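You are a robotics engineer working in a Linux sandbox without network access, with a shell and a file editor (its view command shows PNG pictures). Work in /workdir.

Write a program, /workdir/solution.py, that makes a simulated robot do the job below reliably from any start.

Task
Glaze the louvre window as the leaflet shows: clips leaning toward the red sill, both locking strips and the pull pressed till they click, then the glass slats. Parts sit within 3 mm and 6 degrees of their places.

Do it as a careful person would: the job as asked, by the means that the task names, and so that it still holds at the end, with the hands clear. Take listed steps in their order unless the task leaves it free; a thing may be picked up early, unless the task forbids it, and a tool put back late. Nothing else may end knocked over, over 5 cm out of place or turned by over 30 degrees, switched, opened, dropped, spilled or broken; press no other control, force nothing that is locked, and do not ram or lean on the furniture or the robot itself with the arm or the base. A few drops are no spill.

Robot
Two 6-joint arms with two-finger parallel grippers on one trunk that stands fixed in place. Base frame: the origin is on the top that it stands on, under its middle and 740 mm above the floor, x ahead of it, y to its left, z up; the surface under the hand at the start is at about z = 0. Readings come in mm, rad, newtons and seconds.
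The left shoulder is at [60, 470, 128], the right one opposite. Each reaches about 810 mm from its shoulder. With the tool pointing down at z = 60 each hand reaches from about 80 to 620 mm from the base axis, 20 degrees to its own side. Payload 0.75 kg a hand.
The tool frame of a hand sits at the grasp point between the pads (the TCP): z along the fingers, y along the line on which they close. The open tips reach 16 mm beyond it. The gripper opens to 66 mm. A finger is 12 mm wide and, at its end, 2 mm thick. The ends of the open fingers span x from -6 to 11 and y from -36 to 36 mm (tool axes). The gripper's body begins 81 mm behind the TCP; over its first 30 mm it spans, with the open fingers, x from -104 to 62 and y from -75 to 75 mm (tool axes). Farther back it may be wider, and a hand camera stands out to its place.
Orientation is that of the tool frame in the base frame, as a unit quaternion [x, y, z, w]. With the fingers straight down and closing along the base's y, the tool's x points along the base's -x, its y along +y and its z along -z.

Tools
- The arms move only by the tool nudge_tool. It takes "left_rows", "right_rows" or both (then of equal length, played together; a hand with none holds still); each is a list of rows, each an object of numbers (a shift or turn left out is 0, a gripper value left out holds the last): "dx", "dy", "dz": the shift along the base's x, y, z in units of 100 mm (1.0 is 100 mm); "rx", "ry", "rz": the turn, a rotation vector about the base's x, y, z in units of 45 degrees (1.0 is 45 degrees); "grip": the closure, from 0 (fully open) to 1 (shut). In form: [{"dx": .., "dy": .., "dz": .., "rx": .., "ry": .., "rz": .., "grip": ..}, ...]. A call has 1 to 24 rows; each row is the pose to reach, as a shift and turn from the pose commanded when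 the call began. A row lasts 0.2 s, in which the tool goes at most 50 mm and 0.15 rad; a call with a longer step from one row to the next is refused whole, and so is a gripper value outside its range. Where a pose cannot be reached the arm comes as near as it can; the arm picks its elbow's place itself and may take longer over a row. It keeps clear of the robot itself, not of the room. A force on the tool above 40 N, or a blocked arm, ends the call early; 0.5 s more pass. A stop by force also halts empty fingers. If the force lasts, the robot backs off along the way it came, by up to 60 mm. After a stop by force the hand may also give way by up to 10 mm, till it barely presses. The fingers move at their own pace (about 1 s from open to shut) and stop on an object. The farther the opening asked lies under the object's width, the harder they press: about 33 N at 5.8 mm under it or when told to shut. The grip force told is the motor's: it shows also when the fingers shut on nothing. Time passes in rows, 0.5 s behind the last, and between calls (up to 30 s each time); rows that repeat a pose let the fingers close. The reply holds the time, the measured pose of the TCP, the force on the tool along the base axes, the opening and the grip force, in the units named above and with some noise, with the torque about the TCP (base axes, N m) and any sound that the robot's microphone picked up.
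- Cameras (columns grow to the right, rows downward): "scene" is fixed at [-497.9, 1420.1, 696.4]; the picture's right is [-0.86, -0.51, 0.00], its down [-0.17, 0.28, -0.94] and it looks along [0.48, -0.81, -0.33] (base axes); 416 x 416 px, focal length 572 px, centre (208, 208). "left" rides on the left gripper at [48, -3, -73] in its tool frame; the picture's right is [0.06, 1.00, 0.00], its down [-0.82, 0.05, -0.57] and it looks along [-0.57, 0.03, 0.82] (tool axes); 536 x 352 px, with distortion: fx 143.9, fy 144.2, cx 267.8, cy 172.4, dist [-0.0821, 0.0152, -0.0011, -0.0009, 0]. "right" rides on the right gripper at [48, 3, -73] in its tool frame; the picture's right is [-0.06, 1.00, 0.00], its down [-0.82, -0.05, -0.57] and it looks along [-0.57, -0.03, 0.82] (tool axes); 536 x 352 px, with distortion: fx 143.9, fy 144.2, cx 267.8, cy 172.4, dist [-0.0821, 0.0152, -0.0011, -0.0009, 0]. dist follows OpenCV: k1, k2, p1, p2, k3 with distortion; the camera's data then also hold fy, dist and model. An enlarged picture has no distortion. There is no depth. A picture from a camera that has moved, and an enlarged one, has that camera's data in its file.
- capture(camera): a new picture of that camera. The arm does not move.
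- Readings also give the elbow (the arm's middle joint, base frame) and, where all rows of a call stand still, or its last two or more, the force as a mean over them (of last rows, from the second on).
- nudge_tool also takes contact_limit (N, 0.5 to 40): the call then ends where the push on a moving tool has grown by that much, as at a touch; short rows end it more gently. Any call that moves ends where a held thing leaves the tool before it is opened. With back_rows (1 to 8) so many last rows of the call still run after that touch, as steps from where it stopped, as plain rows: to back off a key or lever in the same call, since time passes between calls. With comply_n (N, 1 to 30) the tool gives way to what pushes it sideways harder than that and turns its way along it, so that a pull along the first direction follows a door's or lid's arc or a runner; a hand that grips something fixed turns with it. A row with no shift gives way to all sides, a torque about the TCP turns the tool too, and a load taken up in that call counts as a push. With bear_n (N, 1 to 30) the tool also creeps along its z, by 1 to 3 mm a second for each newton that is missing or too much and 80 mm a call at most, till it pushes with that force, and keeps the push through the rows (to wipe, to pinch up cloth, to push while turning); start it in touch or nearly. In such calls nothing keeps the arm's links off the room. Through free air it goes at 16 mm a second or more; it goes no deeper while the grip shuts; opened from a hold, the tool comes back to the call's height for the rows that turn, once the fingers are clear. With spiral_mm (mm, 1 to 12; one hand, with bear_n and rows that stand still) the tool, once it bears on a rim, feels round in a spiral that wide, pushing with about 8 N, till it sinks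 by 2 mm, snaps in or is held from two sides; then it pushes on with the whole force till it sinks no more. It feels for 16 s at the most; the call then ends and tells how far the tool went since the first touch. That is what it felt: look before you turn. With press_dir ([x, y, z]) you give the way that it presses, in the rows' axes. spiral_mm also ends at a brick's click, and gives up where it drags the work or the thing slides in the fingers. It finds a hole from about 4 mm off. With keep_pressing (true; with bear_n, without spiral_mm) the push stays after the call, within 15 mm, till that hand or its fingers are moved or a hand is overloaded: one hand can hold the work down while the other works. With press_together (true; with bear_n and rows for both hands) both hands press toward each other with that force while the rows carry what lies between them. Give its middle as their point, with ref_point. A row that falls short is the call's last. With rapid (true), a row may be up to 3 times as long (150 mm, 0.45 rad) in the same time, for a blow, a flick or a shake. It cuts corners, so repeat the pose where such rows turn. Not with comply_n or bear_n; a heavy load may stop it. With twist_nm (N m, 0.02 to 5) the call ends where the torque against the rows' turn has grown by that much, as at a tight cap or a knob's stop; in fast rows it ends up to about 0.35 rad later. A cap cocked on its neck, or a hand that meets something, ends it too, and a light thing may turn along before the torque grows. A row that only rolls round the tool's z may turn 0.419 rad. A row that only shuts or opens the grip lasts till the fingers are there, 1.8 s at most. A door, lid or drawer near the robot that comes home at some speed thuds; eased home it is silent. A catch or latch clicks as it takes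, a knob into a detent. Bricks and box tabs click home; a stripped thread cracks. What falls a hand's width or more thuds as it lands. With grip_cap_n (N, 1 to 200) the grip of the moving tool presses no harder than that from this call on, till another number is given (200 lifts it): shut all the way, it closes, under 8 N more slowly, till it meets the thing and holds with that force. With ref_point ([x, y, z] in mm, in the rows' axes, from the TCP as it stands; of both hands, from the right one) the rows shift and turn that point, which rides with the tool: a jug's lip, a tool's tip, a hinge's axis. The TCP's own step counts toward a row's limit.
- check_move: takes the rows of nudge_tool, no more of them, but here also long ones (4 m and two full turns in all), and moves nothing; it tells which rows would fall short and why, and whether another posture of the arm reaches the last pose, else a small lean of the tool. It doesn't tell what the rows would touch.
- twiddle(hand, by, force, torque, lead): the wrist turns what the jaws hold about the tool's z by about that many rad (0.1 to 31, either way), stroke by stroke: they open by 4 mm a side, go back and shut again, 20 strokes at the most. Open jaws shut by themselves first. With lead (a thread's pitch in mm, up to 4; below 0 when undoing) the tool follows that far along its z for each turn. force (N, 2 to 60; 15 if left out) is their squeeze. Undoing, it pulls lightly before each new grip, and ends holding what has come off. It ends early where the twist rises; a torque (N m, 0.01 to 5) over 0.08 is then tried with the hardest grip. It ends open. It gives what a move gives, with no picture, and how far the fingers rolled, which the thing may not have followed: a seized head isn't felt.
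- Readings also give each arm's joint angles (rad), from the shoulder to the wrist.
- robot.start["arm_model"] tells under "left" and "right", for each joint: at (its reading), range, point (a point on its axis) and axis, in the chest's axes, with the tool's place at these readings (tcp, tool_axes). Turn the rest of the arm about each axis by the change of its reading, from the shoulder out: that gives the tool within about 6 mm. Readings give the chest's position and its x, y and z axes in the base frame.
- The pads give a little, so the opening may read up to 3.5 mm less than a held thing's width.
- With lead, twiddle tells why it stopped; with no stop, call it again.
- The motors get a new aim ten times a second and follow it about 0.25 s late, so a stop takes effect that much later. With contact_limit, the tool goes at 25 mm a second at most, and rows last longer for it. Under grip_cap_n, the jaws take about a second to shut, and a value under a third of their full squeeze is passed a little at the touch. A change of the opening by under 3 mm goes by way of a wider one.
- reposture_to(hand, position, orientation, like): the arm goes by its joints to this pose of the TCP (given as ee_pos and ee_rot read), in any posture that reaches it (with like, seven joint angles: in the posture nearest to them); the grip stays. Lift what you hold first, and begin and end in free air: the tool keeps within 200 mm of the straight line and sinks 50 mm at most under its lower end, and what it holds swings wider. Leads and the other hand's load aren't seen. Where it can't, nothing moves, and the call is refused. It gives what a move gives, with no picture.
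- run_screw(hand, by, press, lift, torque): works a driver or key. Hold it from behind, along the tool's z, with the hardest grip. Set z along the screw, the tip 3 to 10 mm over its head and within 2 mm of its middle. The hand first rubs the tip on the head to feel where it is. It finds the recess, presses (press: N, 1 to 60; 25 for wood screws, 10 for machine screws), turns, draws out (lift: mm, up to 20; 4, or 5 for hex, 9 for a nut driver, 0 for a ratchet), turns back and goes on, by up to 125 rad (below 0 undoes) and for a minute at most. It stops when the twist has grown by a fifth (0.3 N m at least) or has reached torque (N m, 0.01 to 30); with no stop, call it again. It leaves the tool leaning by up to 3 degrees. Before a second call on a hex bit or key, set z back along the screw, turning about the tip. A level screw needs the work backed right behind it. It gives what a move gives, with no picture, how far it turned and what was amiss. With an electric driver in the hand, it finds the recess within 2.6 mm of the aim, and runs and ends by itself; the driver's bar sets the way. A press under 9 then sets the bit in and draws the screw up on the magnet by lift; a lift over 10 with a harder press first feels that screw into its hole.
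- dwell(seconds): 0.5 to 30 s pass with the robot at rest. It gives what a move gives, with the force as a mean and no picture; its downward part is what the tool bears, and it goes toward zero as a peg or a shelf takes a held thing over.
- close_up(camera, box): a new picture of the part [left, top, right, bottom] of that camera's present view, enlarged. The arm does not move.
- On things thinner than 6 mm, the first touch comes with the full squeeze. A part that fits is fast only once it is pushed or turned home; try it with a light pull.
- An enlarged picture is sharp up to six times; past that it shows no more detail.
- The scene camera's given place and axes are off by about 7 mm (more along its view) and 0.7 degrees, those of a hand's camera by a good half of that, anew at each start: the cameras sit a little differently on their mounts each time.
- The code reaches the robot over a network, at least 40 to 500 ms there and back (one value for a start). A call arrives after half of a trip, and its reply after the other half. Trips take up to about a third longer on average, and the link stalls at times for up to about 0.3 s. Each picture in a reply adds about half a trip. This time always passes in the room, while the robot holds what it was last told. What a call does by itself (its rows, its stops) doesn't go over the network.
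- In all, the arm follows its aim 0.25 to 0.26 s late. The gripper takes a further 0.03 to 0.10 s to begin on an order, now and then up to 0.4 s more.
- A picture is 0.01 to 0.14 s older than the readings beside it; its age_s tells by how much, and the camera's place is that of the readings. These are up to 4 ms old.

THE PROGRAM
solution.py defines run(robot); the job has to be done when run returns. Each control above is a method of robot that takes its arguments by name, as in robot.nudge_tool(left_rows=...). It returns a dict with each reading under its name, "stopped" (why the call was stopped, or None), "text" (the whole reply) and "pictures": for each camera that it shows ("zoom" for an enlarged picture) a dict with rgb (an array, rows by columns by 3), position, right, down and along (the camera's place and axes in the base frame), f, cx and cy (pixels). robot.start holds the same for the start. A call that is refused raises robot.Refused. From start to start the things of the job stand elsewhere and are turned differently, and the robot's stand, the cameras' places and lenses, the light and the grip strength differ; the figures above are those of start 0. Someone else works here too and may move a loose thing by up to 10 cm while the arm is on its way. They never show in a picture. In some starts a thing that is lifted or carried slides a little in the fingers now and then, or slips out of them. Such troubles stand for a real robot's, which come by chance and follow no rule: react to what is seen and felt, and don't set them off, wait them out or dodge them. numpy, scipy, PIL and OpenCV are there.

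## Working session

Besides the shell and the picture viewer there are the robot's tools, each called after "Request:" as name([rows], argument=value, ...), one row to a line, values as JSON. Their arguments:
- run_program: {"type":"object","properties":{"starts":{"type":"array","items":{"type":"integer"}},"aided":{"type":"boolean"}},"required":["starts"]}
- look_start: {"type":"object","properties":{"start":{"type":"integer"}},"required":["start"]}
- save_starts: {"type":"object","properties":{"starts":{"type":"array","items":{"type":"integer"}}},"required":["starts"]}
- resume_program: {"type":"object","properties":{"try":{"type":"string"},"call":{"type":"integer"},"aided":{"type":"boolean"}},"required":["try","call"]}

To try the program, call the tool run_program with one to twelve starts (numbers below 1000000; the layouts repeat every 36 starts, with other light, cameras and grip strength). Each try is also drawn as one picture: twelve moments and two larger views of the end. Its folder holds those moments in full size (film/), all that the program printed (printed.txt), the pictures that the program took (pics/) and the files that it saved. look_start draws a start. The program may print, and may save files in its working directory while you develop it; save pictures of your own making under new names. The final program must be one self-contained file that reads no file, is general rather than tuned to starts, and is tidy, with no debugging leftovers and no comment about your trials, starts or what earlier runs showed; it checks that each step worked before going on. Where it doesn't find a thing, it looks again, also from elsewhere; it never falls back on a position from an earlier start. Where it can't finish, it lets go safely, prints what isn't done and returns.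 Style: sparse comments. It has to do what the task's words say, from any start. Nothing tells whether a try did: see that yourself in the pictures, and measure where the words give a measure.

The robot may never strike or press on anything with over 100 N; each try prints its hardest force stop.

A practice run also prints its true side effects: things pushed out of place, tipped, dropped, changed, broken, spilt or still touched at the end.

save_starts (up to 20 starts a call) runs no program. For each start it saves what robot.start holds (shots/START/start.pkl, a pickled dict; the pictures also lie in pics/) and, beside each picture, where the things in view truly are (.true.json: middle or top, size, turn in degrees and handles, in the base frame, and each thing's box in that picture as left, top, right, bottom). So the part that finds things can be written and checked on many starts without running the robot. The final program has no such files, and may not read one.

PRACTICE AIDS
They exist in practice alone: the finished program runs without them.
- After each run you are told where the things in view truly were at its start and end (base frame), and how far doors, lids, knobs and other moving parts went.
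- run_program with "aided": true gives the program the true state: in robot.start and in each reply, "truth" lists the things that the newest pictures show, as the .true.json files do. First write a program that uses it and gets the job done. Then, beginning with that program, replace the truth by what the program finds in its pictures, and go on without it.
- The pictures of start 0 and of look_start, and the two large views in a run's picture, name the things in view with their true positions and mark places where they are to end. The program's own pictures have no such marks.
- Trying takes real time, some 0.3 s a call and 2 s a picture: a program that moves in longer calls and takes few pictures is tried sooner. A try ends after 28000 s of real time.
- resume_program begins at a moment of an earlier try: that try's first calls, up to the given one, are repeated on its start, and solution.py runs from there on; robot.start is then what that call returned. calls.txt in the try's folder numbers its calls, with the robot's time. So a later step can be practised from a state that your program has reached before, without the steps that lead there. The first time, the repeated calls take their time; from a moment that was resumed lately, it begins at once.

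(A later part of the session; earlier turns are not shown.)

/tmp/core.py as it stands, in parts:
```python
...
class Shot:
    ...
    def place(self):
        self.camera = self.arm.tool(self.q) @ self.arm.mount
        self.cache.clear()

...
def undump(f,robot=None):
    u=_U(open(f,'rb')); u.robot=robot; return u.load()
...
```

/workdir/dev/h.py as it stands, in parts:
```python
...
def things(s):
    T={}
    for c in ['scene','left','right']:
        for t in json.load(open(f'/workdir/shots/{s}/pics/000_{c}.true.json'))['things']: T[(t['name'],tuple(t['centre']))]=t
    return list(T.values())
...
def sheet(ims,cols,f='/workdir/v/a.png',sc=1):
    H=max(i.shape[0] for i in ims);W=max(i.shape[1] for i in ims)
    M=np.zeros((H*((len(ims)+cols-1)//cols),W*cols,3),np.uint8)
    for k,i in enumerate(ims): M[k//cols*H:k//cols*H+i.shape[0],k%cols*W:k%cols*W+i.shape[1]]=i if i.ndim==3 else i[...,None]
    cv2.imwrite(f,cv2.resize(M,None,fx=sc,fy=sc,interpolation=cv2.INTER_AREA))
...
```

```bash
cd /workdir; cat src/e_arm.py src/f_rig.py
```

```text
# ---------------------------------------------------------------- the arms

SAG = np.array([0, 2.4, 2.5, 10, 4, 0]) * 1e-3
FRICTION = np.array([4.5, 12.5, 8, 2.5, 3, 3.5]) * 1e-3
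LINK_BALLS = ((1, (0, 0, 0), 60), (1, (0, 0, 100), 35), (1, (0, 0, 160), 35), (1, (0, 0, 220), 40),
              (1, (20, 0, 285), 60), (2, (0, 0, 0), 55), (2, (0, 0, 60), 35), (2, (0, 0, 110), 30),
              (2, (0, 0, 160), 36), (2, (0, 0, 205), 38), (2, (0, 0, 255), 40), (2, (0, 0, 300), 42))
OPEN = 66.


class Arm:
    """One arm: its readings, its calibration and its motion."""

    def __init__(self, rig, name):
        self.rig, self.name, self.side = rig, name, 1 if name == 'left' else -1
        along = unit([-.5735, .034 * self.side, .8182])
        down = unit(np.cross(along, [.0595 * self.side, 1, 0]))
        self.given_mount = pose(np.c_[np.cross(down, along), down, along], [47.7, -2.8 * self.side, -73.1])
        self.mount = self.given_mount
        self.errors = np.zeros(23)
        self.bias = np.zeros((2, 6))
        self.camera_offsets = []
        self.aim = self.held = self.table = None
        self.update()
        self.sighted = self.q

    @property
    def other(self):
        return self.rig.arms[self.side > 0]

    @property
    def width(self):
        return self.rig.reading[self.name + '_gripper_width']

    def update(self):
        """Joint values, made finer by the reading of the tool's pose."""
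        reading, s = self.rig.reading, self.side
        q = np.array(reading[self.name + '_joint angles'])[[0, 1, 3, 4, 5, 6]] * [-s, 1, 1, -s, 1, -s]
        T = pose(Rotation.from_quat(reading[self.name + '_ee_rot']).as_matrix(), reading[self.name + '_ee_pos'])
        F, J, weight = forward(s, q), jacobian(s, q), spread(.1, .06) ** -2
        miss = np.r_[T[:3, 3] - F[:3, 3], untwist(T @ inv(F))[3:]]
        self.q = q + np.linalg.solve(J.T * weight @ J + np.eye(6) * 4e6, J.T @ (weight * miss))

    def corrections(self, q, errors):
        """Joint offsets and flex, and the pose error of the arm's foot."""
        flex = np.r_[0, errors[6:11]] if errors.ndim == 1 else np.c_[np.zeros(len(errors)), errors[:, 6:11]]
        foot = pose(p=shoulder(self.side))
        return errors[..., :6] + flex * gravity(self.side, q), foot @ twist(errors[..., 11:17]) @ inv(foot)

    def tool(self, q=None, errors=None):
        """True pose of the tool at these joint readings."""
        q = self.q if q is None else q
        errors = self.errors if errors is None else errors
        offsets, foot = self.corrections(q, errors)
        return foot @ forward(self.side, q + offsets) @ twist(errors[..., 17:])

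    def solve(self, T):
        """Joint readings at which the tool truly has this pose."""
        q = inverse(self.side, inv(self.corrections(self.q, self.errors)[1]) @ T @ inv(twist(self.errors[17:])))
        return q - self.corrections(q, self.errors)[0]

    def balls(self, q, width=None, held=None):
        hand = hand_balls(self.width if width is None else width)
        if held:
            part, grip = held
            hand = np.r_[hand, np.c_[apply(grip, part.balls[:, :3]), part.balls[:, 3]]]
        links = chain(self.side, q + self.errors[:6])
        centres = [apply(links[..., k, :, :], [at]) for k, at, _ in LINK_BALLS]
        centres.append(apply(self.tool(q), hand[:, :3]))
        return np.concatenate(centres, -2), np.r_[[r for *_, r in LINK_BALLS], hand[:, 3]]

    def room(self, q, bodies, width=None, held=None, alone=False):
        """Gap (up to 30 mm) to the bodies and to the other arm; negative out of reach."""
        centres, radii = self.balls(q, width, held)
        gap = clearance(centres[..., 4:, :], radii[4:], bodies + FIXTURES)
        first = len(LINK_BALLS)
        gap = np.minimum(gap, ball_gap(centres[..., :5, :], radii[:5], centres[..., first - 1:, :], radii[first - 1:]))
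        if not alone:
            gap = np.minimum(gap, ball_gap(centres, radii, *self.other.balls(self.other.q, held=self.other.held)))
        return np.where(slack(q) > 0, gap, -99)

    def sync(self):
        """Make the commanded pose known again by naming it outright."""
        aim = self.q - self.sag(self.q)
        T = forward(self.side, aim)
        self.rig.call('reposture_to', hand=self.name, position=T[:3, 3].tolist(),
                      orientation=Rotation.from_matrix(T[:3, :3]).as_quat().tolist())
        self.aim = aim

    def sag(self, q):
        return SAG * gravity(self.side, q, self.held[0].mass if self.held else 0)

    def aim_for(self, q, way):
        """Command that makes up for sag and for friction in joints that move this way."""
        return (q - self.sag(q) + way * FRICTION
                - self.bias[0] * (1 - way) / 2 - self.bias[1] * (1 + way) / 2)

    def play(self, aims, opening=None, **options):
        """Command these joint values, one to a row."""
        rows = [self.aim]
        for aim in aims:
            a, b = forward(self.side, np.array([rows[-1], aim]))
            n = int(max(norm(a[:3, 3] - b[:3, 3]) / 47, angle(a, b) / 8.2)) + 1
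            rows += list(np.linspace(rows[-1], aim, n + 1)[1:])
        rows = np.array(rows[1:])
        grip = {} if opening is None else {'grip': float(np.clip(1 - opening / OPEN, 0, 1))}
        while len(rows):
            start, T = forward(self.side, self.aim), forward(self.side, rows[:24])
            T = T[:np.r_[angle(T, start) > 160, True].argmax()]
            steps = np.c_[(T[:, :3, 3] - start[:3, 3]) / 100, untwist(T @ inv(start))[:, 3:] / (np.pi / 4)]
            steps = [dict(zip(('dx', 'dy', 'dz', 'rx', 'ry', 'rz'), step), **grip) for step in steps.tolist()]
            reply = self.rig.call('nudge_tool', **{self.name + '_rows': steps}, **options)
            self.aim, rows = rows[len(T) - 1], rows[len(T):]
            if reply['stopped'] or 'out of reach' in reply['text']:
                self.sync()
                raise Trouble(f"the {self.name} arm stopped: {reply['stopped'] or 'out of reach'}")

    def follow(self, path, pace=1., opening=None):
        """Run along a joint path, easing in and out of each leg."""
        aims = []
        for a, b in zip(path, path[1:]):
            T = forward(self.side, np.linspace(a, b, 30))
            length = np.r_[0, np.maximum(norm(np.diff(T[:, :3, 3], axis=0), axis=1) / 45,
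                                         angle(T[1:], T[:-1]) / 7.8).cumsum()] / pace + np.arange(30) * 1e-6
            ease = min(1., length[-1] / 2)
            marks = np.r_[ease * .5, np.linspace(ease, length[-1] - ease, int(length[-1] - 2 * ease) + 2)[1:],
                          length[-1] - ease * .3, length[-1]][-2 if length[-1] < .7 else 0:]
            share = np.interp(marks, length, np.linspace(0, 1, 30))
            aims += list(self.aim_for(a + share[:, None] * (b - a), np.clip((b - a) / .004, -1, 1)))
        self.play(aims + aims[-1:], opening)
        self.learn(b, np.clip((b - a) / .004, -1, 1))

    def glide(self, *targets, step=4., opening=None, free=True):
        """Move in straight lines through these poses of the tool; in free air, learn from the miss."""
        q, here, aims = self.q, self.tool(), []
        for T in targets:
            change = untwist(inv(here) @ T)
            n = int(max(norm(change[:3]), 120 * norm(change[3:])) / step) + 1
            path = np.r_[[q], self.solve(here @ twist(np.linspace(0, 1, n + 1)[1:, None] * change))]
            if slack(path[1:]).min() < -.06 or abs(np.diff(path, axis=0)).max() > .4:
                raise Trouble(f'the {self.name} arm does not reach')
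            ways = np.clip(np.diff(path, axis=0) * n / .0015, -1, 1)
            aims += list(self.aim_for(path[1:], ways))
            q, here = path[-1], T
        self.play(aims + aims[-1:], opening)
        if free:
            self.learn(q, ways[-1])

    def learn(self, q, way):
        miss = np.clip(self.q - q, -.015, .015) * (abs(way) > .9)
        self.bias += miss * (.4 + .15 * np.array([-way, way]))

    def settle(self, T, points, tolerance, tries=4):
        """Glide to a pose, and again until these points of the tool are near enough to their places."""
        for _ in range(tries):
            self.glide(T)
            if norm(apply(self.tool(), points) - apply(T, points), axis=-1).max() < tolerance:
                break

    def fingers(self, opening):
        self.play([self.aim] * 2, opening)

    def route(self, goal, bodies):
        """A collision-free joint path, by way of one or two other postures if need be."""
        def room(q):
            return self.room(q, bodies, held=self.held)

        ends = np.array([self.q, goal])
        allowed = np.minimum(room(ends) - 1.5, 18)

        def free(a, b):
            n = int(abs(b - a) @ [40, 40, 35, 15, 20, 8]) + 3
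            q = np.linspace(a, b, n)[1:-1]
            away = (abs(q[:, None] - ends) @ [400, 400, 350, 150, 200, 80])
            need = np.minimum((allowed + .08 * away).min(1), 18)
            return all((room(q[k::4]) > need[k::4]).all() for k in range(min(4, len(q))))

        if free(*ends):
            return list(ends)
        tools = self.tool(ends)
        near = [self.solve(shift(z=up) @ tools @ shift(z=-back))
                for up, back in ((40, 0), (0, 50), (90, 0), (50, 50), (160, 0), (110, 70), (240, 0))]
        vias = np.r_[np.concatenate(near), [self.rest(), (near[4][0] + near[4][1]) / 2]]
        for attempt in range(3):
            if attempt:
                extra = ends[0] + RNG.random((40, 1)) * (ends[1] - ends[0]) + RNG.normal(size=(40, 6)) * .3 * attempt
                vias = np.r_[vias, extra - [0, .25, .1, 0, 0, 0]]
            vias = vias[room(vias) > 12]
            checked = {}

            def leg(i, j):
                if (i, j) not in checked:
                    checked[i, j] = free(nodes[i], nodes[j])
                return checked[i, j]

            nodes = np.r_[ends, vias]
            cost = (abs(nodes[:, None] - nodes) * [2, 2, 2, 1, 1, 1]).max(-1) + .3
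            options = [(0, i, 1) for i in range(2, len(nodes))]
            options += [(0, i, j, 1) for i, j in product(range(2, len(nodes)), repeat=2) if i != j]
            for option in sorted(options, key=lambda o: cost[o[:-1], o[1:]].sum()):
                if len(checked) > 150:
                    break
                if leg(*option[:2]) and leg(*option[-2:]) and leg(*option[1:3]):
                    return list(nodes[list(option)])
        raise Trouble(f'no free path for the {self.name} arm')

    def go(self, q, bodies, opening=None):
        self.follow(self.route(q, bodies), .6 if self.held and self.held[0].mass > .1 else 1, opening)

    def facing(self, eye, target, roll, slant=7):
        """Joint values that put the camera at eye and the target above the fingertips in its picture."""
        ahead = unit(np.subtract(target, eye))
        side = unit(np.cross(ahead, -rz(roll)[..., :3, 0]))
        T = pose(np.stack([np.cross(side, ahead), side, ahead], -1), eye) @ ry(slant)
        return self.solve(T @ shift(*-self.mount[:3, 3]))

    def viewpoint(self, points, distance, bodies, dislike, hiding):
        """A free posture that shows the points from about this far; dislike rates directions to the eye."""
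        target, n = points.mean(0), 2500
        toward = unit(RNG.normal(size=(n, 3)))
        toward[:, 2] = abs(toward[:, 2])
        far = np.exp(abs(RNG.normal(size=n)) * .5)
        eyes = target + toward * (distance * far)[:, None]
        q = self.facing(eyes, target, RNG.uniform(0, 360, n), RNG.uniform(5, 20, n))
        cost = (dislike(toward) + 1.5 * np.log(far) + .25 * (abs(q - self.q) * [2, 2, 2, 1, 1, 1]).max(1)
                + np.where(slack(q) > .04, 0, 99))
        best = np.argsort(cost)[:80]
        best = best[(cost[best] < 50) & (self.room(q[best], bodies) > 20)][:25]
        centres, radii = self.other.balls(self.other.q)
        for k in best:
            hidden = np.any([solid.hides(apply(inv(T), points), apply(inv(T), eyes[k])) for solid, T in hiding], 0)
            ray = unit(eyes[k] - points)
            offset = centres[:, None] - points
            along = np.clip((offset * ray).sum(2), 0, norm(eyes[k] - target))
            hidden = hidden | (norm(offset - along[..., None] * ray, axis=2) < radii[:, None]).any(0)
            cost[k] += 4 * hidden.mean()
        if not len(best):
            raise Trouble(f'the {self.name} camera has no viewpoint')
        best = best[cost[best].argmin()]
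        return q[best], cost[best]

    def rest(self):
        return np.array([.1 * self.side, -.55, 1.75, 0, 1.6, 0])


# ---------------------------------------------------------------- the robot and its calibration

# Per arm: joint offsets, joint flex, pose of its foot, and a rest that changes with the posture.
ARM_ERRORS = np.r_[.03, .025, .025, .05, .05, .05, .0008, .001, .005, .005, 1e-5, spread(3, .5), spread(.7, .17)]
WIDE_BOX = (90, 0, 446, 234)


class Rig:
    """The robot, with a Kalman filter over the arms' errors and the frame's place."""

    def __init__(self, robot):
        self.robot, self.reading = robot, robot.start
        self.arms = [Arm(self, 'left'), Arm(self, 'right')]
        self.cov = np.diag(np.r_[ARM_ERRORS, ARM_ERRORS, 1, 1, 1] ** 2)
        self.frame = None
        self.lens = {name: {k: v for k, v in picture.items() if k != 'rgb'}
                     for name, picture in robot.start['pictures'].items()}

    def call(self, tool, **arguments):
        try:
            self.reading = getattr(self.robot, tool)(**arguments)
        except self.robot.Refused as refusal:
            raise Trouble(f'{tool} was refused: {refusal}') from None
        for arm in self.arms:
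            arm.update()
        return self.reading

    def snap(self, arm, points=None, margin=8):
        """A picture of the wide view, or enlarged to hold these points."""
        window = WIDE_BOX
        if points is not None:
            seen, lens = apply(inv(arm.tool() @ arm.mount), points), self.lens[arm.name]
            xy = np.clip(seen[:, :2] / np.maximum(seen[:, 2:], 1), -1.5, 1.5)
            r2 = (xy * xy).sum(1, keepdims=True)
            uv = xy * (1 + r2 * (lens['dist'][0] + r2 * lens['dist'][1])) * lens['f'] + (lens['cx'], lens['cy'])
            half = np.clip(np.ptp(uv, axis=0) / 2 + margin, (40, 26), (200, 130))
            middle = np.clip((uv.min(0) + uv.max(0)) / 2, half, (536, 352) - half)
            window = np.r_[middle - half, middle + half].round(1)
        picture = self.robot.close_up(camera=arm.name, box=[float(v) for v in window])['pictures']['zoom']
        return self.shot(arm, picture)

    def shot(self, arm, picture):
        R = Rotation.from_matrix(np.c_[picture['right'], picture['down'], picture['along']]).as_matrix()
        T = pose(R, picture['position']) @ inv(arm.given_mount)
        arm.camera_offsets.append(T[:3, 3] - forward(arm.side, arm.q)[:3, 3])
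        arm.q = inverse(arm.side, shift(*-np.median(arm.camera_offsets, 0)) @ T)
        return Shot(arm, picture, arm.q)

    def doubt_frame(self, mm, degrees, anew=None):
        if anew is not None:
            self.frame = anew
            self.cov[46:], self.cov[:, 46:] = 0, 0
        self.cov[46:, 46:] += np.diag([mm, mm, np.radians(degrees)]) ** 2

    def sight(self, shot, bodies=(), guess=None):
        """Fit the frame in a shot and learn from it; tells whether it was there."""
        arm = shot.arm
        first = 0 if arm.side > 0 else 23
        own, rest = np.r_[first:first + 23, 46:49], slice(first + 17, first + 23)
        kept = np.exp(-abs(shot.q - arm.sighted) @ [3, 3, 3, 1.5, 1.5, 1])
        arm.sighted = shot.q
        arm.errors[17:] *= kept
        self.cov[rest] *= kept
        self.cov[:, rest] *= kept
        self.cov[rest, rest] += np.diag(ARM_ERRORS[17:] ** 2 * (1.02 - kept ** 2))
        shot.place()
        before = shot.camera

        def view(change):
            """How the frame would seem moved, about the camera, after this change of state."""
            camera = arm.tool(shot.q, arm.errors + change[..., :23]) @ arm.mount
            moved = shift(change[..., 23], change[..., 24]) @ self.frame @ spin(2, change[..., 25])
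            return untwist(inv(camera) @ moved @ inv(self.frame) @ before)

        H = view(np.eye(26) * 1e-5).T / 1e-5
        cross = self.cov[:, own] @ H.T
        expected = H @ cross[own]
        if guess is None:
            T, quality, left = fit(FRAME, self.frame, [shot], expected, before, bodies=bodies)
        else:
            guess = fit(FRAME_FACE, guess, [shot], spread((8, 8, 12), 2.5), tint='top', bodies=bodies, starts=100)[0]
            T, quality, left = fit(FRAME, guess, [shot], spread(3, .6), bodies=bodies)
            left = adjoint(inv(before) @ guess @ shift(*FRAME.middle), left)
        self.last = quality, untwist(inv(before) @ T @ inv(self.frame) @ before), expected + left
        measured, change = untwist(inv(before) @ T @ inv(self.frame) @ before), np.zeros(49)
        gain = cross @ np.linalg.inv(expected if guess is None else expected + left)
        if quality < .7 or measured @ np.linalg.solve(expected + left, measured) > 45:
            return False
        for _ in range(4):
            change = gain @ (measured - view(change[own]) + H @ change[own])
        self.cov -= gain @ (expected - left if guess is None else expected + left) @ gain.T
        for k, each in enumerate(self.arms):
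            each.errors = each.errors + change[23 * k:23 * k + 23]
        self.frame = shift(*change[46:48]) @ self.frame @ spin(2, change[48])
        shot.place()
        return True

    def calibrate(self, shots):
        """Camera mounts, the arms' errors and the frame's place from the first pictures."""
        for arm in self.arms:
            own = [shot for shot in shots if shot.arm is arm]
            arm.table = table_colour(own)
            mount, quality = find_mount(arm, own)
            if quality < .5:
                raise Trouble(f'the {arm.name} camera does not make out its fingers')
            arm.mount = mount
        for shot in shots:
            shot.place()
        score, frame = max((spot_frame([shot]) for shot in shots), key=lambda found: found[0])
        if score < .45:
            raise Trouble('the frame is not in sight')
        self.doubt_frame(40, 8, frame)
        yaws = np.degrees(np.arctan2(frame[1, 0], frame[0, 0])) + np.arange(-12, 13, 4)
        spotted = sorted(((*spot_frame([shot], yaws), shot) for shot in shots), key=lambda found: -found[0])
        used = []
        for score, guess, shot in spotted:
            before = shot.camera
            shot.place()
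            if score > .3 and norm(guess[:3, 3] - frame[:3, 3]) < 110:
                if self.sight(shot, guess=shot.camera @ inv(before) @ guess):
                    used.append(shot)
        used += [shot for shot in shots if shot not in used and self.sight(shot)]
        if min(sum(shot.arm is arm for shot in used) for arm in self.arms) < 2:
            raise Trouble('the frame was not made out well enough')
        return used
```

```bash
cd /workdir; cat src/g_plan.py src/h_job.py
```

```text
# ---------------------------------------------------------------- choosing how to hold a part

PICK_PLAY, PLACE_PLAY = 13, 8
STANDOFF = 45
HANDOVER_COST = 4.


def rate(arm, tools, widths, bodies):
    """Cost of working through each row of tool poses; infinite where the arm cannot."""
    cost = np.full(len(tools), np.inf)
    k = np.flatnonzero(tools[:, 0, 2, 2] < -.35)
    q = arm.solve(tools[k])
    limits = slack(q).min(1)
    smooth = (limits > .03) & (abs(np.diff(q, axis=1)).max((1, 2), initial=0) < .9)
    for width in np.unique(widths[k[smooth]]):
        use = smooth & (widths[k] == width)
        gap = arm.room(q[use], bodies, width, alone=True).min(1)
        cost[k[use]] = np.where(gap > 2.5, 1.5 * ramp(gap, 9, 2.5) ** 2 + ramp(limits[use], .3, .03) ** 2, np.inf)
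    return cost


def picking(arm, kind, T, bodies, play=PICK_PLAY):
    """Cost [turn, grip] of taking the part from this pose."""
    tools = ((T @ kind.turns)[:, None] @ inv(kind.grips)).reshape(-1, 4, 4)
    rows = np.stack([tools, tools @ shift(z=-15), tools @ shift(z=-STANDOFF), shift(z=50) @ tools], 1)
    widths = np.tile(kind.widths + play, len(kind.turns))
    return rate(arm, rows, widths, bodies).reshape(len(kind.turns), -1) + kind.costs


def placing(arm, kind, grips, widths, goal, bodies):
    """Cost [turn, grip] of setting the part into its place."""
    tools, *above = [((goal @ shift(z=up) @ kind.turns)[:, None] @ inv(grips)).reshape(-1, 4, 4)
                     for up in (1.5, kind.travel, kind.travel + 35)]
    rows = np.stack([tools, *above, tools @ shift(z=-35)], 1)
    cost = rate(arm, rows, np.tile(widths + PLACE_PLAY, len(kind.turns)), bodies)
    lean = np.degrees(np.arccos(np.clip(-tools[:, :3, 2] @ goal[:3, 2], -1, 1)))
    tips = apply(inv(tools), apply(goal, kind.tips.mean(0)))
    cost += (lean / 40) ** 2 + (norm(tips[:, :2] - PAD[:2], axis=1) / 40) ** 2 + .4 * (tips[:, 0] < PAD[0] - 5)
    return cost.reshape(len(kind.turns), -1)


def passing(kind, grips, widths, takers):
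    """For each grip, the cost of going on with the best of the other hand's grips, and that grip."""
    costs, chosen = np.full(len(grips), np.inf), [None] * len(grips)
    hands = np.array([hand_balls(width + PLACE_PLAY) for width in widths])
    centres = apply(inv(grips), hands[..., :3])
    for cost, grip, width in takers:
        hand = hand_balls(width + PICK_PLAY + 4)
        for turned in grip @ kind.turns[::1 + len(kind.turns) // 9]:
            apart = np.degrees(np.arccos(np.clip(grips[:, 2, :3] @ turned[2, :3], -1, 1)))
            total = cost + HANDOVER_COST + ((apart - 130) / 70) ** 2
            k = np.flatnonzero((apart > 70) & (total < costs))
            gap = ball_gap(centres[k], hands[0, :, 3], apply(inv(turned), hand[:, :3]), hand[:, 3])
            total = total[k] + np.where(gap > 4, 1.5 * ramp(gap, 10, 4), np.inf)
            for i, value in zip(k, total):
                if value < costs[i]:
                    costs[i], chosen[i] = value, (turned, width)
    return costs, chosen


class Plan:
    """What it costs each arm to bring a part to its place from a given grip, with up to two hand-overs."""

    def __init__(self, kind, goal, bodies):
        self.kind, self.goal, self.bodies, self.known = kind, goal, bodies, {}

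    def takers(self, arm, hops):
        kind = self.kind
        if (arm, hops) not in self.known:
            costs = self.onward(arm, kind.grips, kind.widths, hops)[0] + kind.costs
            best = np.argsort(costs)[:40]
            self.known[arm, hops] = [(costs[k], kind.grips[k], kind.widths[k]) for k in best if costs[k] < np.inf]
        return self.known[arm, hops]

    def onward(self, arm, grips, widths, hops):
        if hops:
            return passing(self.kind, grips, widths, self.takers(arm.other, hops - 1))
        costs = placing(arm, self.kind, grips, widths, self.goal, self.bodies)
        return costs.min(0), self.kind.turns[costs.argmin(0)]

    def first(self, arms, T, bodies):
        """Cost, arm, grip, width and opening for taking up a part that lies at T."""
        kind, best = self.kind, (np.inf,)
        for play, extra in ((PICK_PLAY, 0), (8, 1.5)):
            for arm in arms:
                picks = picking(arm, kind, T, bodies, play) + extra
                k = np.flatnonzero(picks.min(0) < np.inf)
                for hops in range(3):
                    if len(k) and picks.min() + hops * HANDOVER_COST < best[0]:
                        costs = picks.min(0)[k] + self.onward(arm, kind.grips[k], kind.widths[k], hops)[0]
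                        g = k[costs.argmin()]
                        if costs.min() < best[0]:
                            grip = kind.grips[g] @ inv(kind.turns[picks[:, g].argmin()])
                            best = costs.min(), arm, grip, kind.widths[g], kind.widths[g] + play
        return best


def meeting(giver, taker_grip, width, bodies):
    """Postures of the giver, and of the taker at its standoff, for handing a part over."""
    (kind, grip), taker, n = giver.held, giver.other, 4000
    R = Rotation.from_quat(RNG.normal(size=(n, 4))).as_matrix()
    T = pose(R, RNG.uniform((200, -150, 130), (450, 150, 260), (n, 3))) @ shift(*-kind.centre)
    tools, taking = T @ inv(grip), T @ inv(taker_grip)
    give = giver.solve(np.stack([tools, tools @ shift(z=-STANDOFF)], 1))
    take = taker.solve(np.stack([taking, taking @ shift(z=-STANDOFF)], 1))
    limits = np.minimum(slack(give), slack(take)).min(1)
    jump = np.maximum(abs(np.diff(give, axis=1)), abs(np.diff(take, axis=1))).max((1, 2))
    cost = np.where(limits > .08, 3 * ramp(limits, .45, .08) + 2 * jump + T[:, 2, 3] / 150, np.inf)
    for hand in (tools, taking):
        lever = apply(T, kind.centre) - apply(hand, PAD)
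        cost += .2 * kind.mass * norm(lever[:, :2], axis=1) + .7 * hand[:, 2, 2]
    for k in np.argsort(cost)[:60]:
        if cost[k] < np.inf and min(giver.room(give[k], bodies, held=giver.held, alone=True).min(),
                                    taker.room(take[k], bodies, width + PICK_PLAY, alone=True).min()) > 20:
            return give[k, 0], take[k, 1]
    raise Trouble(f'the hands cannot meet to pass the {kind.name}')


# ---------------------------------------------------------------- handling parts

# Eye, target and roll of the left camera for the first look round; the right one mirrors them.
SURVEY = (((320, 220, 410), (330, 50), 0), ((190, 70, 400), (360, 0), 60), ((330, 160, 370), (340, -10), -140),
          ((370, 320, 410), (540, 250), -30), ((200, 330, 400), (150, 200), -60), ((360, 500, 400), (380, 470), 0))
GOOD_FIT = .62
UNSEEN = [(Solid([box((100, 480), (-300, 650), (0, 110)), box((480, 850), (-250, 450), (0, 270))]), shift())]


class Part:
    def __init__(self, kind, T):
        self.kind, self.T, self.place = kind, T, None

    def corners(self, grow=0):
        solid = self.kind.solid
        return box(*zip(solid.low - grow, solid.high + grow), self.T)


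class Job:
    def __init__(self, robot):
        self.rig = Rig(robot)
        self.arms = self.rig.arms
        self.parts, self.furniture = [], []
        self.carried = None

    def bodies(self, *but):
        parts = [(part.kind.solid, part.T) for part in self.parts if part not in but and part is not self.carried]
        return [(FRAME, self.rig.frame)] + self.furniture + parts

    def look_round(self):
        left, right = self.arms
        shots = []
        for arm in self.arms:
            arm.sync()
        for arm, stops in ((right, SURVEY[3:]), (left, SURVEY), (right, SURVEY[:3])):
            for eye, target, roll in stops:
                mirror = (1, arm.side, 1)
                arm.go(arm.facing(np.multiply(eye, mirror), np.r_[target, 0] * mirror, roll * arm.side), UNSEEN)
                shots.append(self.rig.snap(arm))
        return shots

    def park(self, arm):
        if abs(arm.q - arm.rest()).max() > .1:
            arm.go(arm.rest(), self.bodies())

    def view(self, arm, points, distance, dislike, *but):
        q, _ = arm.viewpoint(points, distance, self.bodies(), dislike, self.bodies(*but))
        arm.go(q, self.bodies())
        return self.rig.snap(arm, points)

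    def grasp(self, arm, part, grip, width, opening):
        """From the standoff: look at the part, move in and shut the fingers on it."""
        kind = part.kind
        shot = self.rig.snap(arm, part.corners(8))
        T, quality, _ = fit(kind.solid, part.T, [shot], kind.doubt(3.5, 3), bodies=self.bodies(part), starts=100)
        if quality < GOOD_FIT:
            raise Trouble(f'the {kind.name} is not where it was')
        part.T = T
        tool = T @ inv(grip)
        arm.glide(tool @ shift(z=-16), step=8)
        arm.settle(tool @ shift(z=-12), PAD, 1.2, 2)
        arm.glide(tool, step=3, free=False)
        if norm(apply(arm.tool(), PAD) - apply(tool, PAD)) > 3.5:
            raise Trouble(f'the fingers met something at the {kind.name}')
        arm.fingers(0)
        if not -4 < arm.width - width < 2:
            arm.fingers(opening)
            raise Trouble(f'the fingers did not close on the {kind.name}')
        grip = inv(arm.tool()) @ T
        arm.held, self.carried = (kind, shift(y=-apply(grip, apply(inv(grip), PAD))[1]) @ grip), part

    def check_grip(self, arm, shots=None):
        """Measure how the part sits in the hand."""
        (kind, grip), part = arm.held, self.carried
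        tool = arm.tool()
        part.T = tool @ grip
        shots = shots or [self.rig.snap(arm, part.corners(6))]
        loose = spread(.15, .05) if len(shots) > 1 else None
        for doubt in (spread((1.5, 1, 1.5), (1.5, 2.5, 1.5)), spread((4, 1.5, 5), (3, 9, 3))):
            T, quality, _ = fit(kind.solid, part.T, shots, doubt, tool @ shift(*PAD), loose, bodies=self.bodies(), starts=100)
            if quality > GOOD_FIT:
                arm.held, part.T = (kind, inv(tool) @ T), T
                return
        raise Trouble(f'the {kind.name} is not made out in the hand')

    def pick(self, part, arm, grip, width, opening):
        self.park(arm.other)
        arm.go(arm.solve(part.T @ inv(grip) @ shift(z=-STANDOFF)), self.bodies(), opening)
        self.grasp(arm, part, grip, width, opening)
        arm.glide(shift(z=50) @ arm.tool(), step=8, free=False)
        self.check_grip(arm)

    def hand_over(self, giver, grip, width):
        taker, part, opening = giver.other, self.carried, width + PICK_PLAY
        give, take = meeting(giver, grip, width, self.bodies())
        self.park(taker)
        giver.go(give, self.bodies())
        self.check_grip(giver)
        taker.go(taker.solve(part.T @ inv(grip) @ shift(z=-STANDOFF)), self.bodies(), opening)
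        self.grasp(taker, part, grip, width, opening)
        giver.held = None
        giver.fingers(giver.width + PLACE_PLAY + 2)
        giver.glide(giver.tool() @ shift(z=-STANDOFF), step=8)
        self.park(giver)
        self.check_grip(taker)

    def bring(self, plan):
        """Pass the carried part between the hands till one can set it in; gives that arm and the part's end pose."""
        for _ in range(4):
            arm = next(arm for arm in self.arms if arm.held)
            options = [plan.onward(arm, arm.held[1][None], np.array([arm.width + 1]), 0)]
            while len(options) < 3 and min(cost[0] for cost, _ in options) > len(options) * HANDOVER_COST + 1.5:
                options.append(plan.onward(arm, arm.held[1][None], np.array([arm.width + 1]), len(options)))
            hops = np.argmin([cost[0] for cost, _ in options])
            (cost,), (choice,) = options[hops]
            if cost == np.inf:
                break
            if not hops:
                return arm, plan.goal @ choice
            self.hand_over(arm, *choice)
        raise Trouble(f'no way to set the {plan.kind.name} in')

    def watch(self, arm, kind, goal, lifted):
        """Put the camera where it sees a place, and a part lifted over it, from the side."""
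        solid = kind.solid
        points = box(*zip(solid.low - 12, solid.high + (12, 12, 12 + lifted)), goal)
        across = unit(apply(arm.other.tool() @ arm.other.mount, np.zeros(3)) - points.mean(0))
        q, _ = arm.viewpoint(apply(goal @ shift(z=lifted), kind.balls[:, :3]), 110 + solid.radius, self.bodies(),
                             lambda toward: 3 * abs(toward[:, 2] - .6) + 2 * abs(toward @ across), self.bodies())
        arm.go(q, self.bodies(), OPEN)
        return points

    def sight(self, arms, points, *but):
        """Pictures of the frame from these hands, each matched to it."""
        shots = [self.rig.snap(arm, points) for arm in arms]
        bodies = self.bodies(*but)[1:] + [(arm.held[0].solid, arm.tool() @ arm.held[1]) for arm in self.arms if arm.held]
        seen = [self.rig.sight(shot, bodies) for shot in shots]
        for shot in shots:
            shot.place()
        return shots, seen

    def insert(self, arm, end):
        """Set the carried part into its place; end is its pose there in the frame's axes."""
        kind, part = self.carried.kind, self.carried
        place = min((T for _, T in PLACES), key=lambda T: norm(T[:3, 3] - end[:3, 3]))

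        def above(up):
            return self.rig.frame @ place @ shift(z=up) @ inv(place) @ end @ inv(arm.held[1])

        def height():
            return (inv(self.rig.frame @ place) @ arm.tool() @ arm.held[1])[2, 3]

        self.park(arm.other)
        arm.go(arm.solve(above(kind.travel + 35)), self.bodies())
        arm.glide(above(kind.travel + 9), step=6)
        points = self.watch(arm.other, kind, self.rig.frame @ place, kind.travel + 9)
        for attempt in range(5):
            shots, seen = self.sight([arm.other, arm], points)
            if not any(seen):
                raise Trouble('the frame is not where it was')
            self.check_grip(arm, shots)
            tips = apply(arm.held[1] @ inv(end) @ place, kind.tips)
            arm.glide(above(kind.travel + 4), step=2)
            arm.settle(above(kind.travel + 2), tips, .7)
            arm.glide(above(kind.travel - 5), step=1.5, free=False)
            if height() < kind.travel - 2.5:
                break
            arm.glide(above(kind.travel + 9), free=False)
        else:
            raise Trouble(f'the {kind.name} does not go in')
        arm.glide(above(-2), step=2.5, free=False)
        if height() > 2:
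            arm.glide(above(-8), step=2.5, free=False)
        return points, above, height

    def let_go(self, arm):
        part = self.carried
        part.T = arm.tool() @ arm.held[1]
        arm.glide(arm.tool(), free=False)
        arm.held = self.carried = None
        arm.fingers(arm.width + PLACE_PLAY)
        arm.glide(arm.tool() @ shift(z=-35), step=6, free=False)
```

```bash
cd /workdir; cat src/x_dev.py src/x_e1.py src/x_e3.py mk.sh dev/h.py dev/pv.py; ls dev runs | head -100
```

```text
import pickle, io, json, os, time
KINDS={k.name:k for k in (WHITE,BLACK,STRIP,PULL,SLAT)}
SOLIDS={n:v for n,v in list(globals().items()) if isinstance(v,Solid)}
SOLIDS.update({k.name:k.solid for k in KINDS.values()})
class Spy:
    def __init__(s,robot,n=0):
        s.robot,s.n,s.start,s.Refused,s.texts=robot,n,robot.start,robot.Refused,[]
    def __getattr__(s,tool):
        def f(**k):
            r=getattr(s.robot,tool)(**k); s.n+=1; s.last=r
            t=r.get('text','')
            extra=[l for l in t.split('\n') if l.strip() and not l.startswith(('left_','right_','time_s','chest','left joints allow','right joints allow'))]
            if tool!='close_up' and (r.get('stopped') or extra): LOG('   #%d %s | %s | %s'%(s.n,tool,r.get('stopped'),' '.join(extra)[:300]))
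            return r
        return f
LOGF=[None]
def LOG(*a):
    if LOGF[0] is None: LOGF[0]=open('log.txt','a')
    print(*a,file=LOGF[0],flush=True)
Shot.__getstate__=lambda s: dict(s.__dict__,cache={})
class _P(pickle.Pickler):
    def persistent_id(s,o):
        if isinstance(o,Kind): return ('k',o.name)
        if isinstance(o,Spy): return ('r',0)
        if isinstance(o,type) and o.__name__ in ('Job','Rig','Arm','Shot','Part','Solid','Plan'): return ('c',o.__name__)
        if isinstance(o,Solid):
            for n,v in SOLIDS.items():
                if v is o: return ('s',n)
class _U(pickle.Unpickler):
    robot=None
    def persistent_load(s,p): return KINDS[p[1]] if p[0]=='k' else SOLIDS[p[1]] if p[0]=='s' else globals()[p[1]] if p[0]=='c' else s.robot
    def find_class(s,m,n): return globals()[n] if n in ('Job','Rig','Arm','Shot','Part','Solid','Plan') else super().find_class(m,n)
def dump(o,f):
    with open(f,'wb') as h: _P(h,4).dump(o)
def undump(f,robot=None):
    u=_U(open(f,'rb')); u.robot=robot; return u.load()
np.set_printoptions(precision=2,suppress=True,linewidth=190)
def D6(A,B):
    d=untwist(inv(A)@B); return np.r_[d[:3],np.degrees(d[3:])]
def guesses(kind,c): return shift(*c)@pose(Rotation.random(2500,1).as_matrix())@shift(*-kind.centre)
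MOVES=[]; PICS=[]
_learn=Arm.learn
def learn(s,q,way):
    MOVES.append((s.name,q,way,s.q,s.aim,s.bias.copy())); _learn(s,q,way)
Arm.learn=learn
def mark(job,name):
    dump((job,job.rig.robot.n),name+'.pkl'); LOG('== mark',name,'call',job.rig.robot.n)
def resume(robot,f):
    spy=Spy(robot); job,spy.n=undump(f,spy); return job
def keep(tag,shot,bodies):
    PICS.append((tag,copy(shot),[(b,T.copy()) for b,T in bodies]))
def finish():
    dump(PICS,'pics.pkl'); dump(MOVES,'moves.pkl')
def nameof(solid): return next((n for n,v in SOLIDS.items() if v is solid),'?')
import sys as _sys
def spy_on():
    global fit
    _fit=fit
    def fit(solid,T,shots,prior,*a,**k):
        r=_fit(solid,T,shots,prior,*a,**k); who=_sys._getframe(1).f_code.co_name
        if who in ('grasp','check_grip','inspect','sight','locate','check'):
            if who!='sight' or len(PICS): 
                if who!='sight': LOG('   fit',who,nameof(solid),'q %.2f'%r[1],'d',apply(r[0],solid.middle)-apply(T,solid.middle),D6(T,r[0])[3:],'pic',len(PICS))
                if who!='sight' or r[1]<.7:
                    for s in shots: keep('%s %.2f'%(who,r[1]),s,[(solid,r[0])])
        return r
    _sight=Rig.sight
    def sight(s,shot,bodies=(),guess=None):
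        ok=_sight(s,shot,bodies,guess)
        if len(PICS): LOG('   sight',shot.arm.name,ok,'%.2f'%s.last[0],s.last[1]*[1,1,1,57,57,57])
        return ok
    Rig.sight=sight
    _glide=Arm.glide
    def glide(s,*T,**k):
        _glide(s,*T,**k); r=s.rig.reading
        LOG('   #%d'%s.rig.robot.n,s.name[0],_sys._getframe(1).f_code.co_name,'w%.1f'%s.width,'z%.1f'%apply(s.tool(),PAD)[2],'miss',(apply(s.tool(),PAD)-apply(T[-1],PAD)).round(1),D6(T[-1],s.tool())[3:].round(1),'F',np.array(r[s.name+'_force']).round())
    Arm.glide=glide
    def init(s,*a): Exception.__init__(s,*a); LOG('!! ',*a)
    Trouble.__init__=init
    def wrap(name):
        f=getattr(Job,name)
        def g(s,*a,**k):
            LOG('>',name,'#%d t%.0f cpu%.0f'%(s.rig.robot.n,s.rig.reading['time_s'],time.process_time()),*[x.name if isinstance(x,(Arm,Kind)) else (x.kind.name,x.T[:3,3].round().tolist()) if isinstance(x,Part) else x for x in a if isinstance(x,(Arm,Part,Kind,int))])
            return f(s,*a,**k)
        setattr(Job,name,g)
    for name in ('pick','hand_over','insert','press','fill','recover','search','locate','lay_down'):
        if hasattr(Job,name): wrap(name)
def run(robot):
    try: main(robot)
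    finally: finish()
def main(robot):
    job=resume(robot,'/workdir/runs/015_start0/found.pkl'); rig=job.rig; L,R=job.arms
    part=job.parts[6]; kind,goal=PLACES[3]
    plan=Plan(kind,rig.frame@goal,job.bodies(part))
    cost,arm,grip,width,opening=plan.first(job.arms,part.T,job.bodies(part))
    LOG('plan',cost,arm.name,apply(inv(grip),PAD),inv(grip)[:3,2],inv(grip)[:3,0],plan.onward(arm,grip[None],np.array([width]),0)[0])
    arm.go(arm.solve(part.T@inv(grip)@shift(z=-STANDOFF)),job.bodies(),opening)
    s=rig.snap(arm,part.corners(5)); T,q=job.refit(part,[s],3,3); LOG('pregrasp',q,D6(part.T,T)); part.T=T; keep('pre',s,[(kind.solid,T)])
    G=T@inv(grip)
    arm.glide(G@shift(z=-8),step=8); status(job,arm,'near',G@shift(z=-8))
    arm.glide(G); status(job,arm,'at',G)
    s=rig.snap(arm,part.corners(5)); T,q=job.refit(part,[s],2,2); LOG('atgrasp',q,D6(part.T,T),D6(grip,inv(arm.tool())@T)); keep('at',s,[(kind.solid,T)])
    arm.fingers(0); status(job,arm,'shut',G)
    arm.held=(kind,inv(arm.tool())@T); job.carried=part
    arm.glide(shift(z=50)@G,step=10); status(job,arm,'lifted')
    part.T=arm.tool()@arm.held[1]
    s=rig.snap(arm,part.corners(5)); g,q,cov=job.in_hand(arm,[s],spread((2,1.5,2),(3,5,3))); LOG('inhand',q,D6(inv(grip),inv(g)),np.sqrt(np.diag(cov))*[1,1,1,57,57,57]); keep('hand',s,[(kind.solid,arm.tool()@g)])
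    arm.held=(kind,g)
    hover=lambda up: rig.frame@goal@shift(z=kind.travel+up)@inv(arm.held[1])
    arm.go(arm.solve(hover(35)),job.bodies()); arm.glide(hover(8)); status(job,arm,'hover',hover(8))
    mark(job,'hover')
    pts=box((-35,35),(-45,25),(10,85),rig.frame@goal)
    o=job.view(L,pts,170,lambda u:3*abs(u[:,2]-.55)+3*abs(u@(arm.tool()@arm.mount)[:3,2]+.2))
    s=rig.snap(arm,pts)
    for sh in (o,s):
        ok=rig.sight(sh,job.bodies()[1:]+[(kind.solid,arm.tool()@arm.held[1])]); LOG('sight',ok,rig.last[0],rig.last[1]*[1,1,1,57,57,57])
    o.place()
    for name,ss in (('own',[s]),('obs',[o]),('both',[s,o])):
        g2,q,cov=job.in_hand(arm,ss,spread(1.5,1.5),spread(.15,.05) if len(ss)>1 else None)
        LOG(name,q,'tip',apply(inv(rig.frame@goal)@arm.tool()@g2,kind.tips)-kind.tips,D6(rig.frame@goal,arm.tool()@g2)[3:],np.sqrt(np.diag(cov))*[1,1,1,57,57,57])
    arm.held=(kind,g2)
    for sh in (o,s): keep('hov',sh,[(kind.solid,arm.tool()@g2),(FRAME,rig.frame)])
    mark(job,'seen')
    for up in (3,2,-4,-10,-22,-26):
        arm.glide(hover(up),step=2,free=up>0); status(job,arm,'up %d'%up,hover(up))
        if up in(-4,-26): keep('in',rig.snap(L,pts),[(kind.solid,arm.tool()@g2),(FRAME,rig.frame)])
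    arm.fingers(23); arm.held=None; job.carried=None; part.T=rig.frame@goal
    arm.glide(arm.tool()@shift(z=-40),step=10)
    keep('end',rig.snap(L,pts),[(kind.solid,part.T),(FRAME,rig.frame)])
    mark(job,'one')
def run(robot):
    spy_on()
    try: main(robot)
    finally: finish()
def do(job,k):
    rig=job.rig; kind,place=PLACES[k]
    best=(np.inf,)
    for part in job.parts:
        if part.kind is kind and part.place is None:
            plan=Plan(kind,rig.frame@place,job.bodies(part)); r=plan.first(job.arms,part.T,job.bodies(part))
            if r[0]<best[0]: best=(*r,part,plan)
    if len(best)==1: LOG('no plan',k); return
    cost,arm,grip,width,opening,part,plan=best; LOG('plan',k,cost,apply(inv(grip),PAD),inv(grip)[:3,2])
    job.pick(part,arm,grip,width,opening)
    arm,end=job.bring(plan)
    points,above,height=job.insert(arm,inv(plan.goal@inv(place))@end); LOG('height',height())
    if kind in (STRIP,PULL):
        mark(job,'in%d'%k)
        for d in (-12,-16,-20):
            arm.glide(above(d),step=2,free=False); LOG('height',height())
    job.let_go(arm); part.place=k
    (shot,),_=job.sight([arm.other],points,part)
    T,q,_=fit(kind.solid,rig.frame@place,[shot],kind.doubt(2,2),bodies=job.bodies(part)); part.T=T
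    LOG('END',k,q,D6(rig.frame@place,T)); keep('end',shot,[(kind.solid,T)])
    mark(job,'done%d'%k)
def main(robot):
    job=resume(robot,'/workdir/runs/017_start0/one.pkl'); job.parts[6].place=3
    P=undump('/workdir/runs/015_start0/pics.pkl')
    job.parts[11].T=seek(WHITE,[P[10][1],P[11][1]],guesses(WHITE,(365,-355,16)),job.bodies(job.parts[11]))[0]
    keep('x',P[10][1],[(WHITE.solid,job.parts[11].T)])
    for k in (0,1,4,5,2,6,7,8,9,10,11): do(job,k)
#!/bin/bash
cd /workdir
if [ -z "$1" ]; then cat src/[a-w]_*.py > solution.py; else cat src/[a-w]_*.py src/x_dev.py src/$1 > solution.py; fi
python3 -m py_compile solution.py && wc -l solution.py
import sys,glob,pickle,time,json
src=''.join(open(f).read() for f in sorted(glob.glob('/workdir/src/[a-w]_*.py'))+['/workdir/src/x_dev.py'])
open('/tmp/core.py','w').write(src); sys.path.insert(0,'/tmp')
from core import *
import core
np.set_printoptions(precision=2,suppress=True,linewidth=190)
S12=[0,1,5,6,8,15,18,19,21,27,29,34]
def things(s):
    T={}
    for c in ['scene','left','right']:
        for t in json.load(open(f'/workdir/shots/{s}/pics/000_{c}.true.json'))['things']: T[(t['name'],tuple(t['centre']))]=t
    return list(T.values())
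def load(s,run='012'):
    log,st,sp=pickle.load(open(f'/workdir/runs/{run}_start{s}/log.pkl','rb'))
    class Rb: start=dict(st,pictures=sp)
    rig=Rig(Rb); shots=[]
    for n,r,aim,p in log:
        rig.reading=r
        for a in rig.arms: a.update()
        shots.append(rig.shot(rig.arms[n=='right'],p))
    return rig,shots
def draw(shot,bodies,sc=1,col=(0,0,255),occ=()):
    im=cv2.resize(np.uint8(shot.rgb)[...,::-1],None,fx=sc,fy=sc,interpolation=cv2.INTER_CUBIC)
    for solid,T in bodies:
        if not hasattr(solid,'at'): solid=Solid(solid.pieces,4)
        _,uv,_=edge_samples(solid,T,shot,shot.camera,list(occ),False)
        for u in uv: cv2.circle(im,tuple(np.int32(((u+.5)*sc-.5)*8).tolist()),6,col,-1,cv2.LINE_AA,3)
    return im
def sheet(ims,cols,f='/workdir/v/a.png',sc=1):
    H=max(i.shape[0] for i in ims);W=max(i.shape[1] for i in ims)
    M=np.zeros((H*((len(ims)+cols-1)//cols),W*cols,3),np.uint8)
    for k,i in enumerate(ims): M[k//cols*H:k//cols*H+i.shape[0],k%cols*W:k%cols*W+i.shape[1]]=i if i.ndim==3 else i[...,None]
    cv2.imwrite(f,cv2.resize(M,None,fx=sc,fy=sc,interpolation=cv2.INTER_AREA))
def yaw(T): return np.degrees(np.arctan2(T[1,0],T[0,0]))
class Fake(Shot):
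    def __init__(s,v):
        rgb,f,centre,camera,name,q,mount,table=v
        class A: pass
        s.arm=A(); s.arm.mount=mount; s.arm.table=table; s.arm.name=name
        s.rgb,s.f,s.centre,s.camera,s.q,s.width=rgb,f,centre,camera,q,66
        s.size=np.array(rgb.shape[1::-1]); s.cache={}
    def other_hand(s): return hand_solid(66),shift(z=-3000)
def meas(s):
    out,frame=pickle.load(open(f'/workdir/runs/013_start{s}/log.pkl','rb'))
    return {k:[Fake(v) for v in vs] for k,vs in out.items()},frame
import os
for f in glob.glob('/workdir/v/[ab].png'): os.remove(f)
from h import *
# usage: pv.py run_dir cols scale [tags or indices]
d=sys.argv[1]; P=undump(f'/workdir/runs/{d}/pics.pkl'); sel=sys.argv[4:]
ims=[]
for i,(tag,s,b) in enumerate(P):
    if sel and not (str(i) in sel or tag.split()[0] in sel): continue
    im=draw(s,b,float(sys.argv[3])); cv2.putText(im,f'{i} {tag}',(4,14),0,.45,(0,255,255)); ims.append(im)
print(len(P),len(ims))
sheet(ims,int(sys.argv[2]))
dev:
base0.py
base1.py
cal.pkl
cal2.pkl
clip.pkl
f6.pkl
fing.py
geo.py
h.py
lay.py
m1.py
m2.py
m3.py
m4.py
m5.py
m6.py
p1.py
p2.py
p3.py
p4.py
p5.py
p6.py
p7.py
pv.py
s1.py
s2.py
s3.py
s4.py
s5.py
t1.py
t10.py
t11.py
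t12.py
t2.py
t3.py
t4.py
t5.py
t6.py
t7.py
t8.py
t9.py

runs:
002_start1
004_start0
005_start0
006_start0
007_start0
008_start0
008_start18
008_start9
009_start0
010_start0
010_start9
011_start9
012_start0
012_start1
012_start15
012_start18
012_start19
012_start21
012_start27
012_start29
012_start34
012_start5
012_start6
012_start8
013_start0
013_start15
013_start19
014_start0
015_start0
016_start0
017_start0
018_start0
```

View /workdir/start0/pics/000_scene.png

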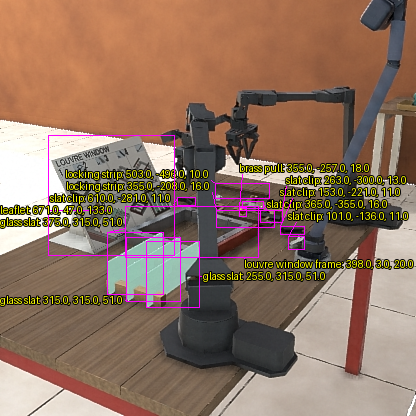

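```bash
cd /workdir/dev; cat s2.py; ls /tmp/cal*.pkl; cat > q1.py <<'E'
from h import *
s=int(sys.argv[1])
rig,shots=undump(f'/tmp/cal{s}.pkl') 
for sh in shots: sh.place()
sheet([np.uint8(sh.rgb)[...,::-1] for sh in shots],3)
for t in things(s): print(t['name'],t['centre'],t.get('size'),t.get('turn'), {k:v for k,v in t.items() if k not in('name','centre','size','turn','box')})
E
OMP_NUM_THREADS=1 python3 q1.py 0
```

```text
from h import *
old=Rig.sight
for s in list(map(int,sys.argv[1:])) or S12:
    rig,shots=load(s); t=time.time(); L=[]
    def sight(self,shot,bodies=(),guess=None):
        ok=old(self,shot,bodies,guess); q,m,S=self.last
        L.append('%d%s:%.2f/%.0f%s'%(shots.index(shot),'' if guess is None else 'g',q,m@np.linalg.solve(S,m),'' if ok else 'X')); return ok
    Rig.sight=sight
    try: rig.calibrate(shots)
    except Trouble as e: print(s,e)
    fr=[t for t in things(s) if 'frame' in t['name']][0]
    print(s,'%.1fs'%(time.time()-t),rig.frame[:2,3]-fr['centre'][:2],round((yaw(rig.frame)-fr['yaw']+180)%360-180,1),' '.join(L))
    for x in shots: x.place()
    rig.robot=None
    pickle.dump((rig,shots),open(f'/tmp/cal{s}.pkl','wb'))
/tmp/cal0.pkl
/tmp/cal1.pkl
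/tmp/cal15.pkl
/tmp/cal18.pkl
/tmp/cal19.pkl
/tmp/cal21.pkl
/tmp/cal27.pkl
/tmp/cal29.pkl
/tmp/cal34.pkl
/tmp/cal5.pkl
/tmp/cal6.pkl
/tmp/cal8.pkl
louvre window frame [398.0, 3.0, 20.0] [312.0, 292.0, 40.0] None {'yaw': -96.0, 'tilt': 0, 'foot_top_z': [0.0, 40.0]}
slat clip [101.0, -136.0, 11.0] [29.0, 48.0, 70.0] None {'yaw': 156.0, 'tilt': 66, 'foot_top_z': [-26.0, 47.0]}
slat clip [365.0, -355.0, 16.0] [29.0, 48.0, 70.0] None {'yaw': -100.0, 'tilt': 64, 'foot_top_z': [-24.0, 57.0]}
slat clip [540.0, -361.0, 11.0] [29.0, 48.0, 70.0] None {'yaw': 109.0, 'tilt': 66, 'foot_top_z': [-26.0, 47.0]}
slat clip [153.0, -221.0, 11.0] [29.0, 48.0, 70.0] None {'yaw': -42.0, 'tilt': 66, 'foot_top_z': [-26.0, 47.0]}
slat clip [263.0, -300.0, 13.0] [29.0, 48.0, 70.0] None {'yaw': -90.0, 'tilt': 64, 'foot_top_z': [-27.0, 54.0]}
slat clip [610.0, -281.0, 11.0] [29.0, 48.0, 70.0] None {'yaw': 90.0, 'tilt': 66, 'foot_top_z': [-26.0, 47.0]}
glass slat [255.0, 315.0, 51.0] [232.0, 5.0, 90.0] None {'yaw': -90.0, 'tilt': 0, 'foot_top_z': [6.0, 96.0]}
glass slat [315.0, 315.0, 51.0] [232.0, 5.0, 90.0] None {'yaw': -90.0, 'tilt': 0, 'foot_top_z': [6.0, 96.0]}
glass slat [375.0, 315.0, 51.0] [232.0, 5.0, 90.0] None {'yaw': -90.0, 'tilt': 0, 'foot_top_z': [6.0, 96.0]}
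locking strip [355.0, -208.0, 16.0] [21.0, 276.0, 20.0] None {'yaw': -90.0, 'tilt': 0, 'foot_top_z': [6.0, 26.0]}
locking strip [503.0, -496.0, 10.0] [21.0, 276.0, 20.0] None {'yaw': -92.0, 'tilt': 0, 'foot_top_z': [0.0, 20.0]}
brass pull [355.0, -257.0, 18.0] [26.0, 26.0, 35.0] None {'yaw': 30.0, 'tilt': 0, 'foot_top_z': [0.0, 35.0]}
leaflet [671.0, 47.0, 133.0] [420.0, 193.0, 265.0] None {'yaw': -90.0, 'tilt': 0, 'foot_top_z': [0.0, 265.0]}
```

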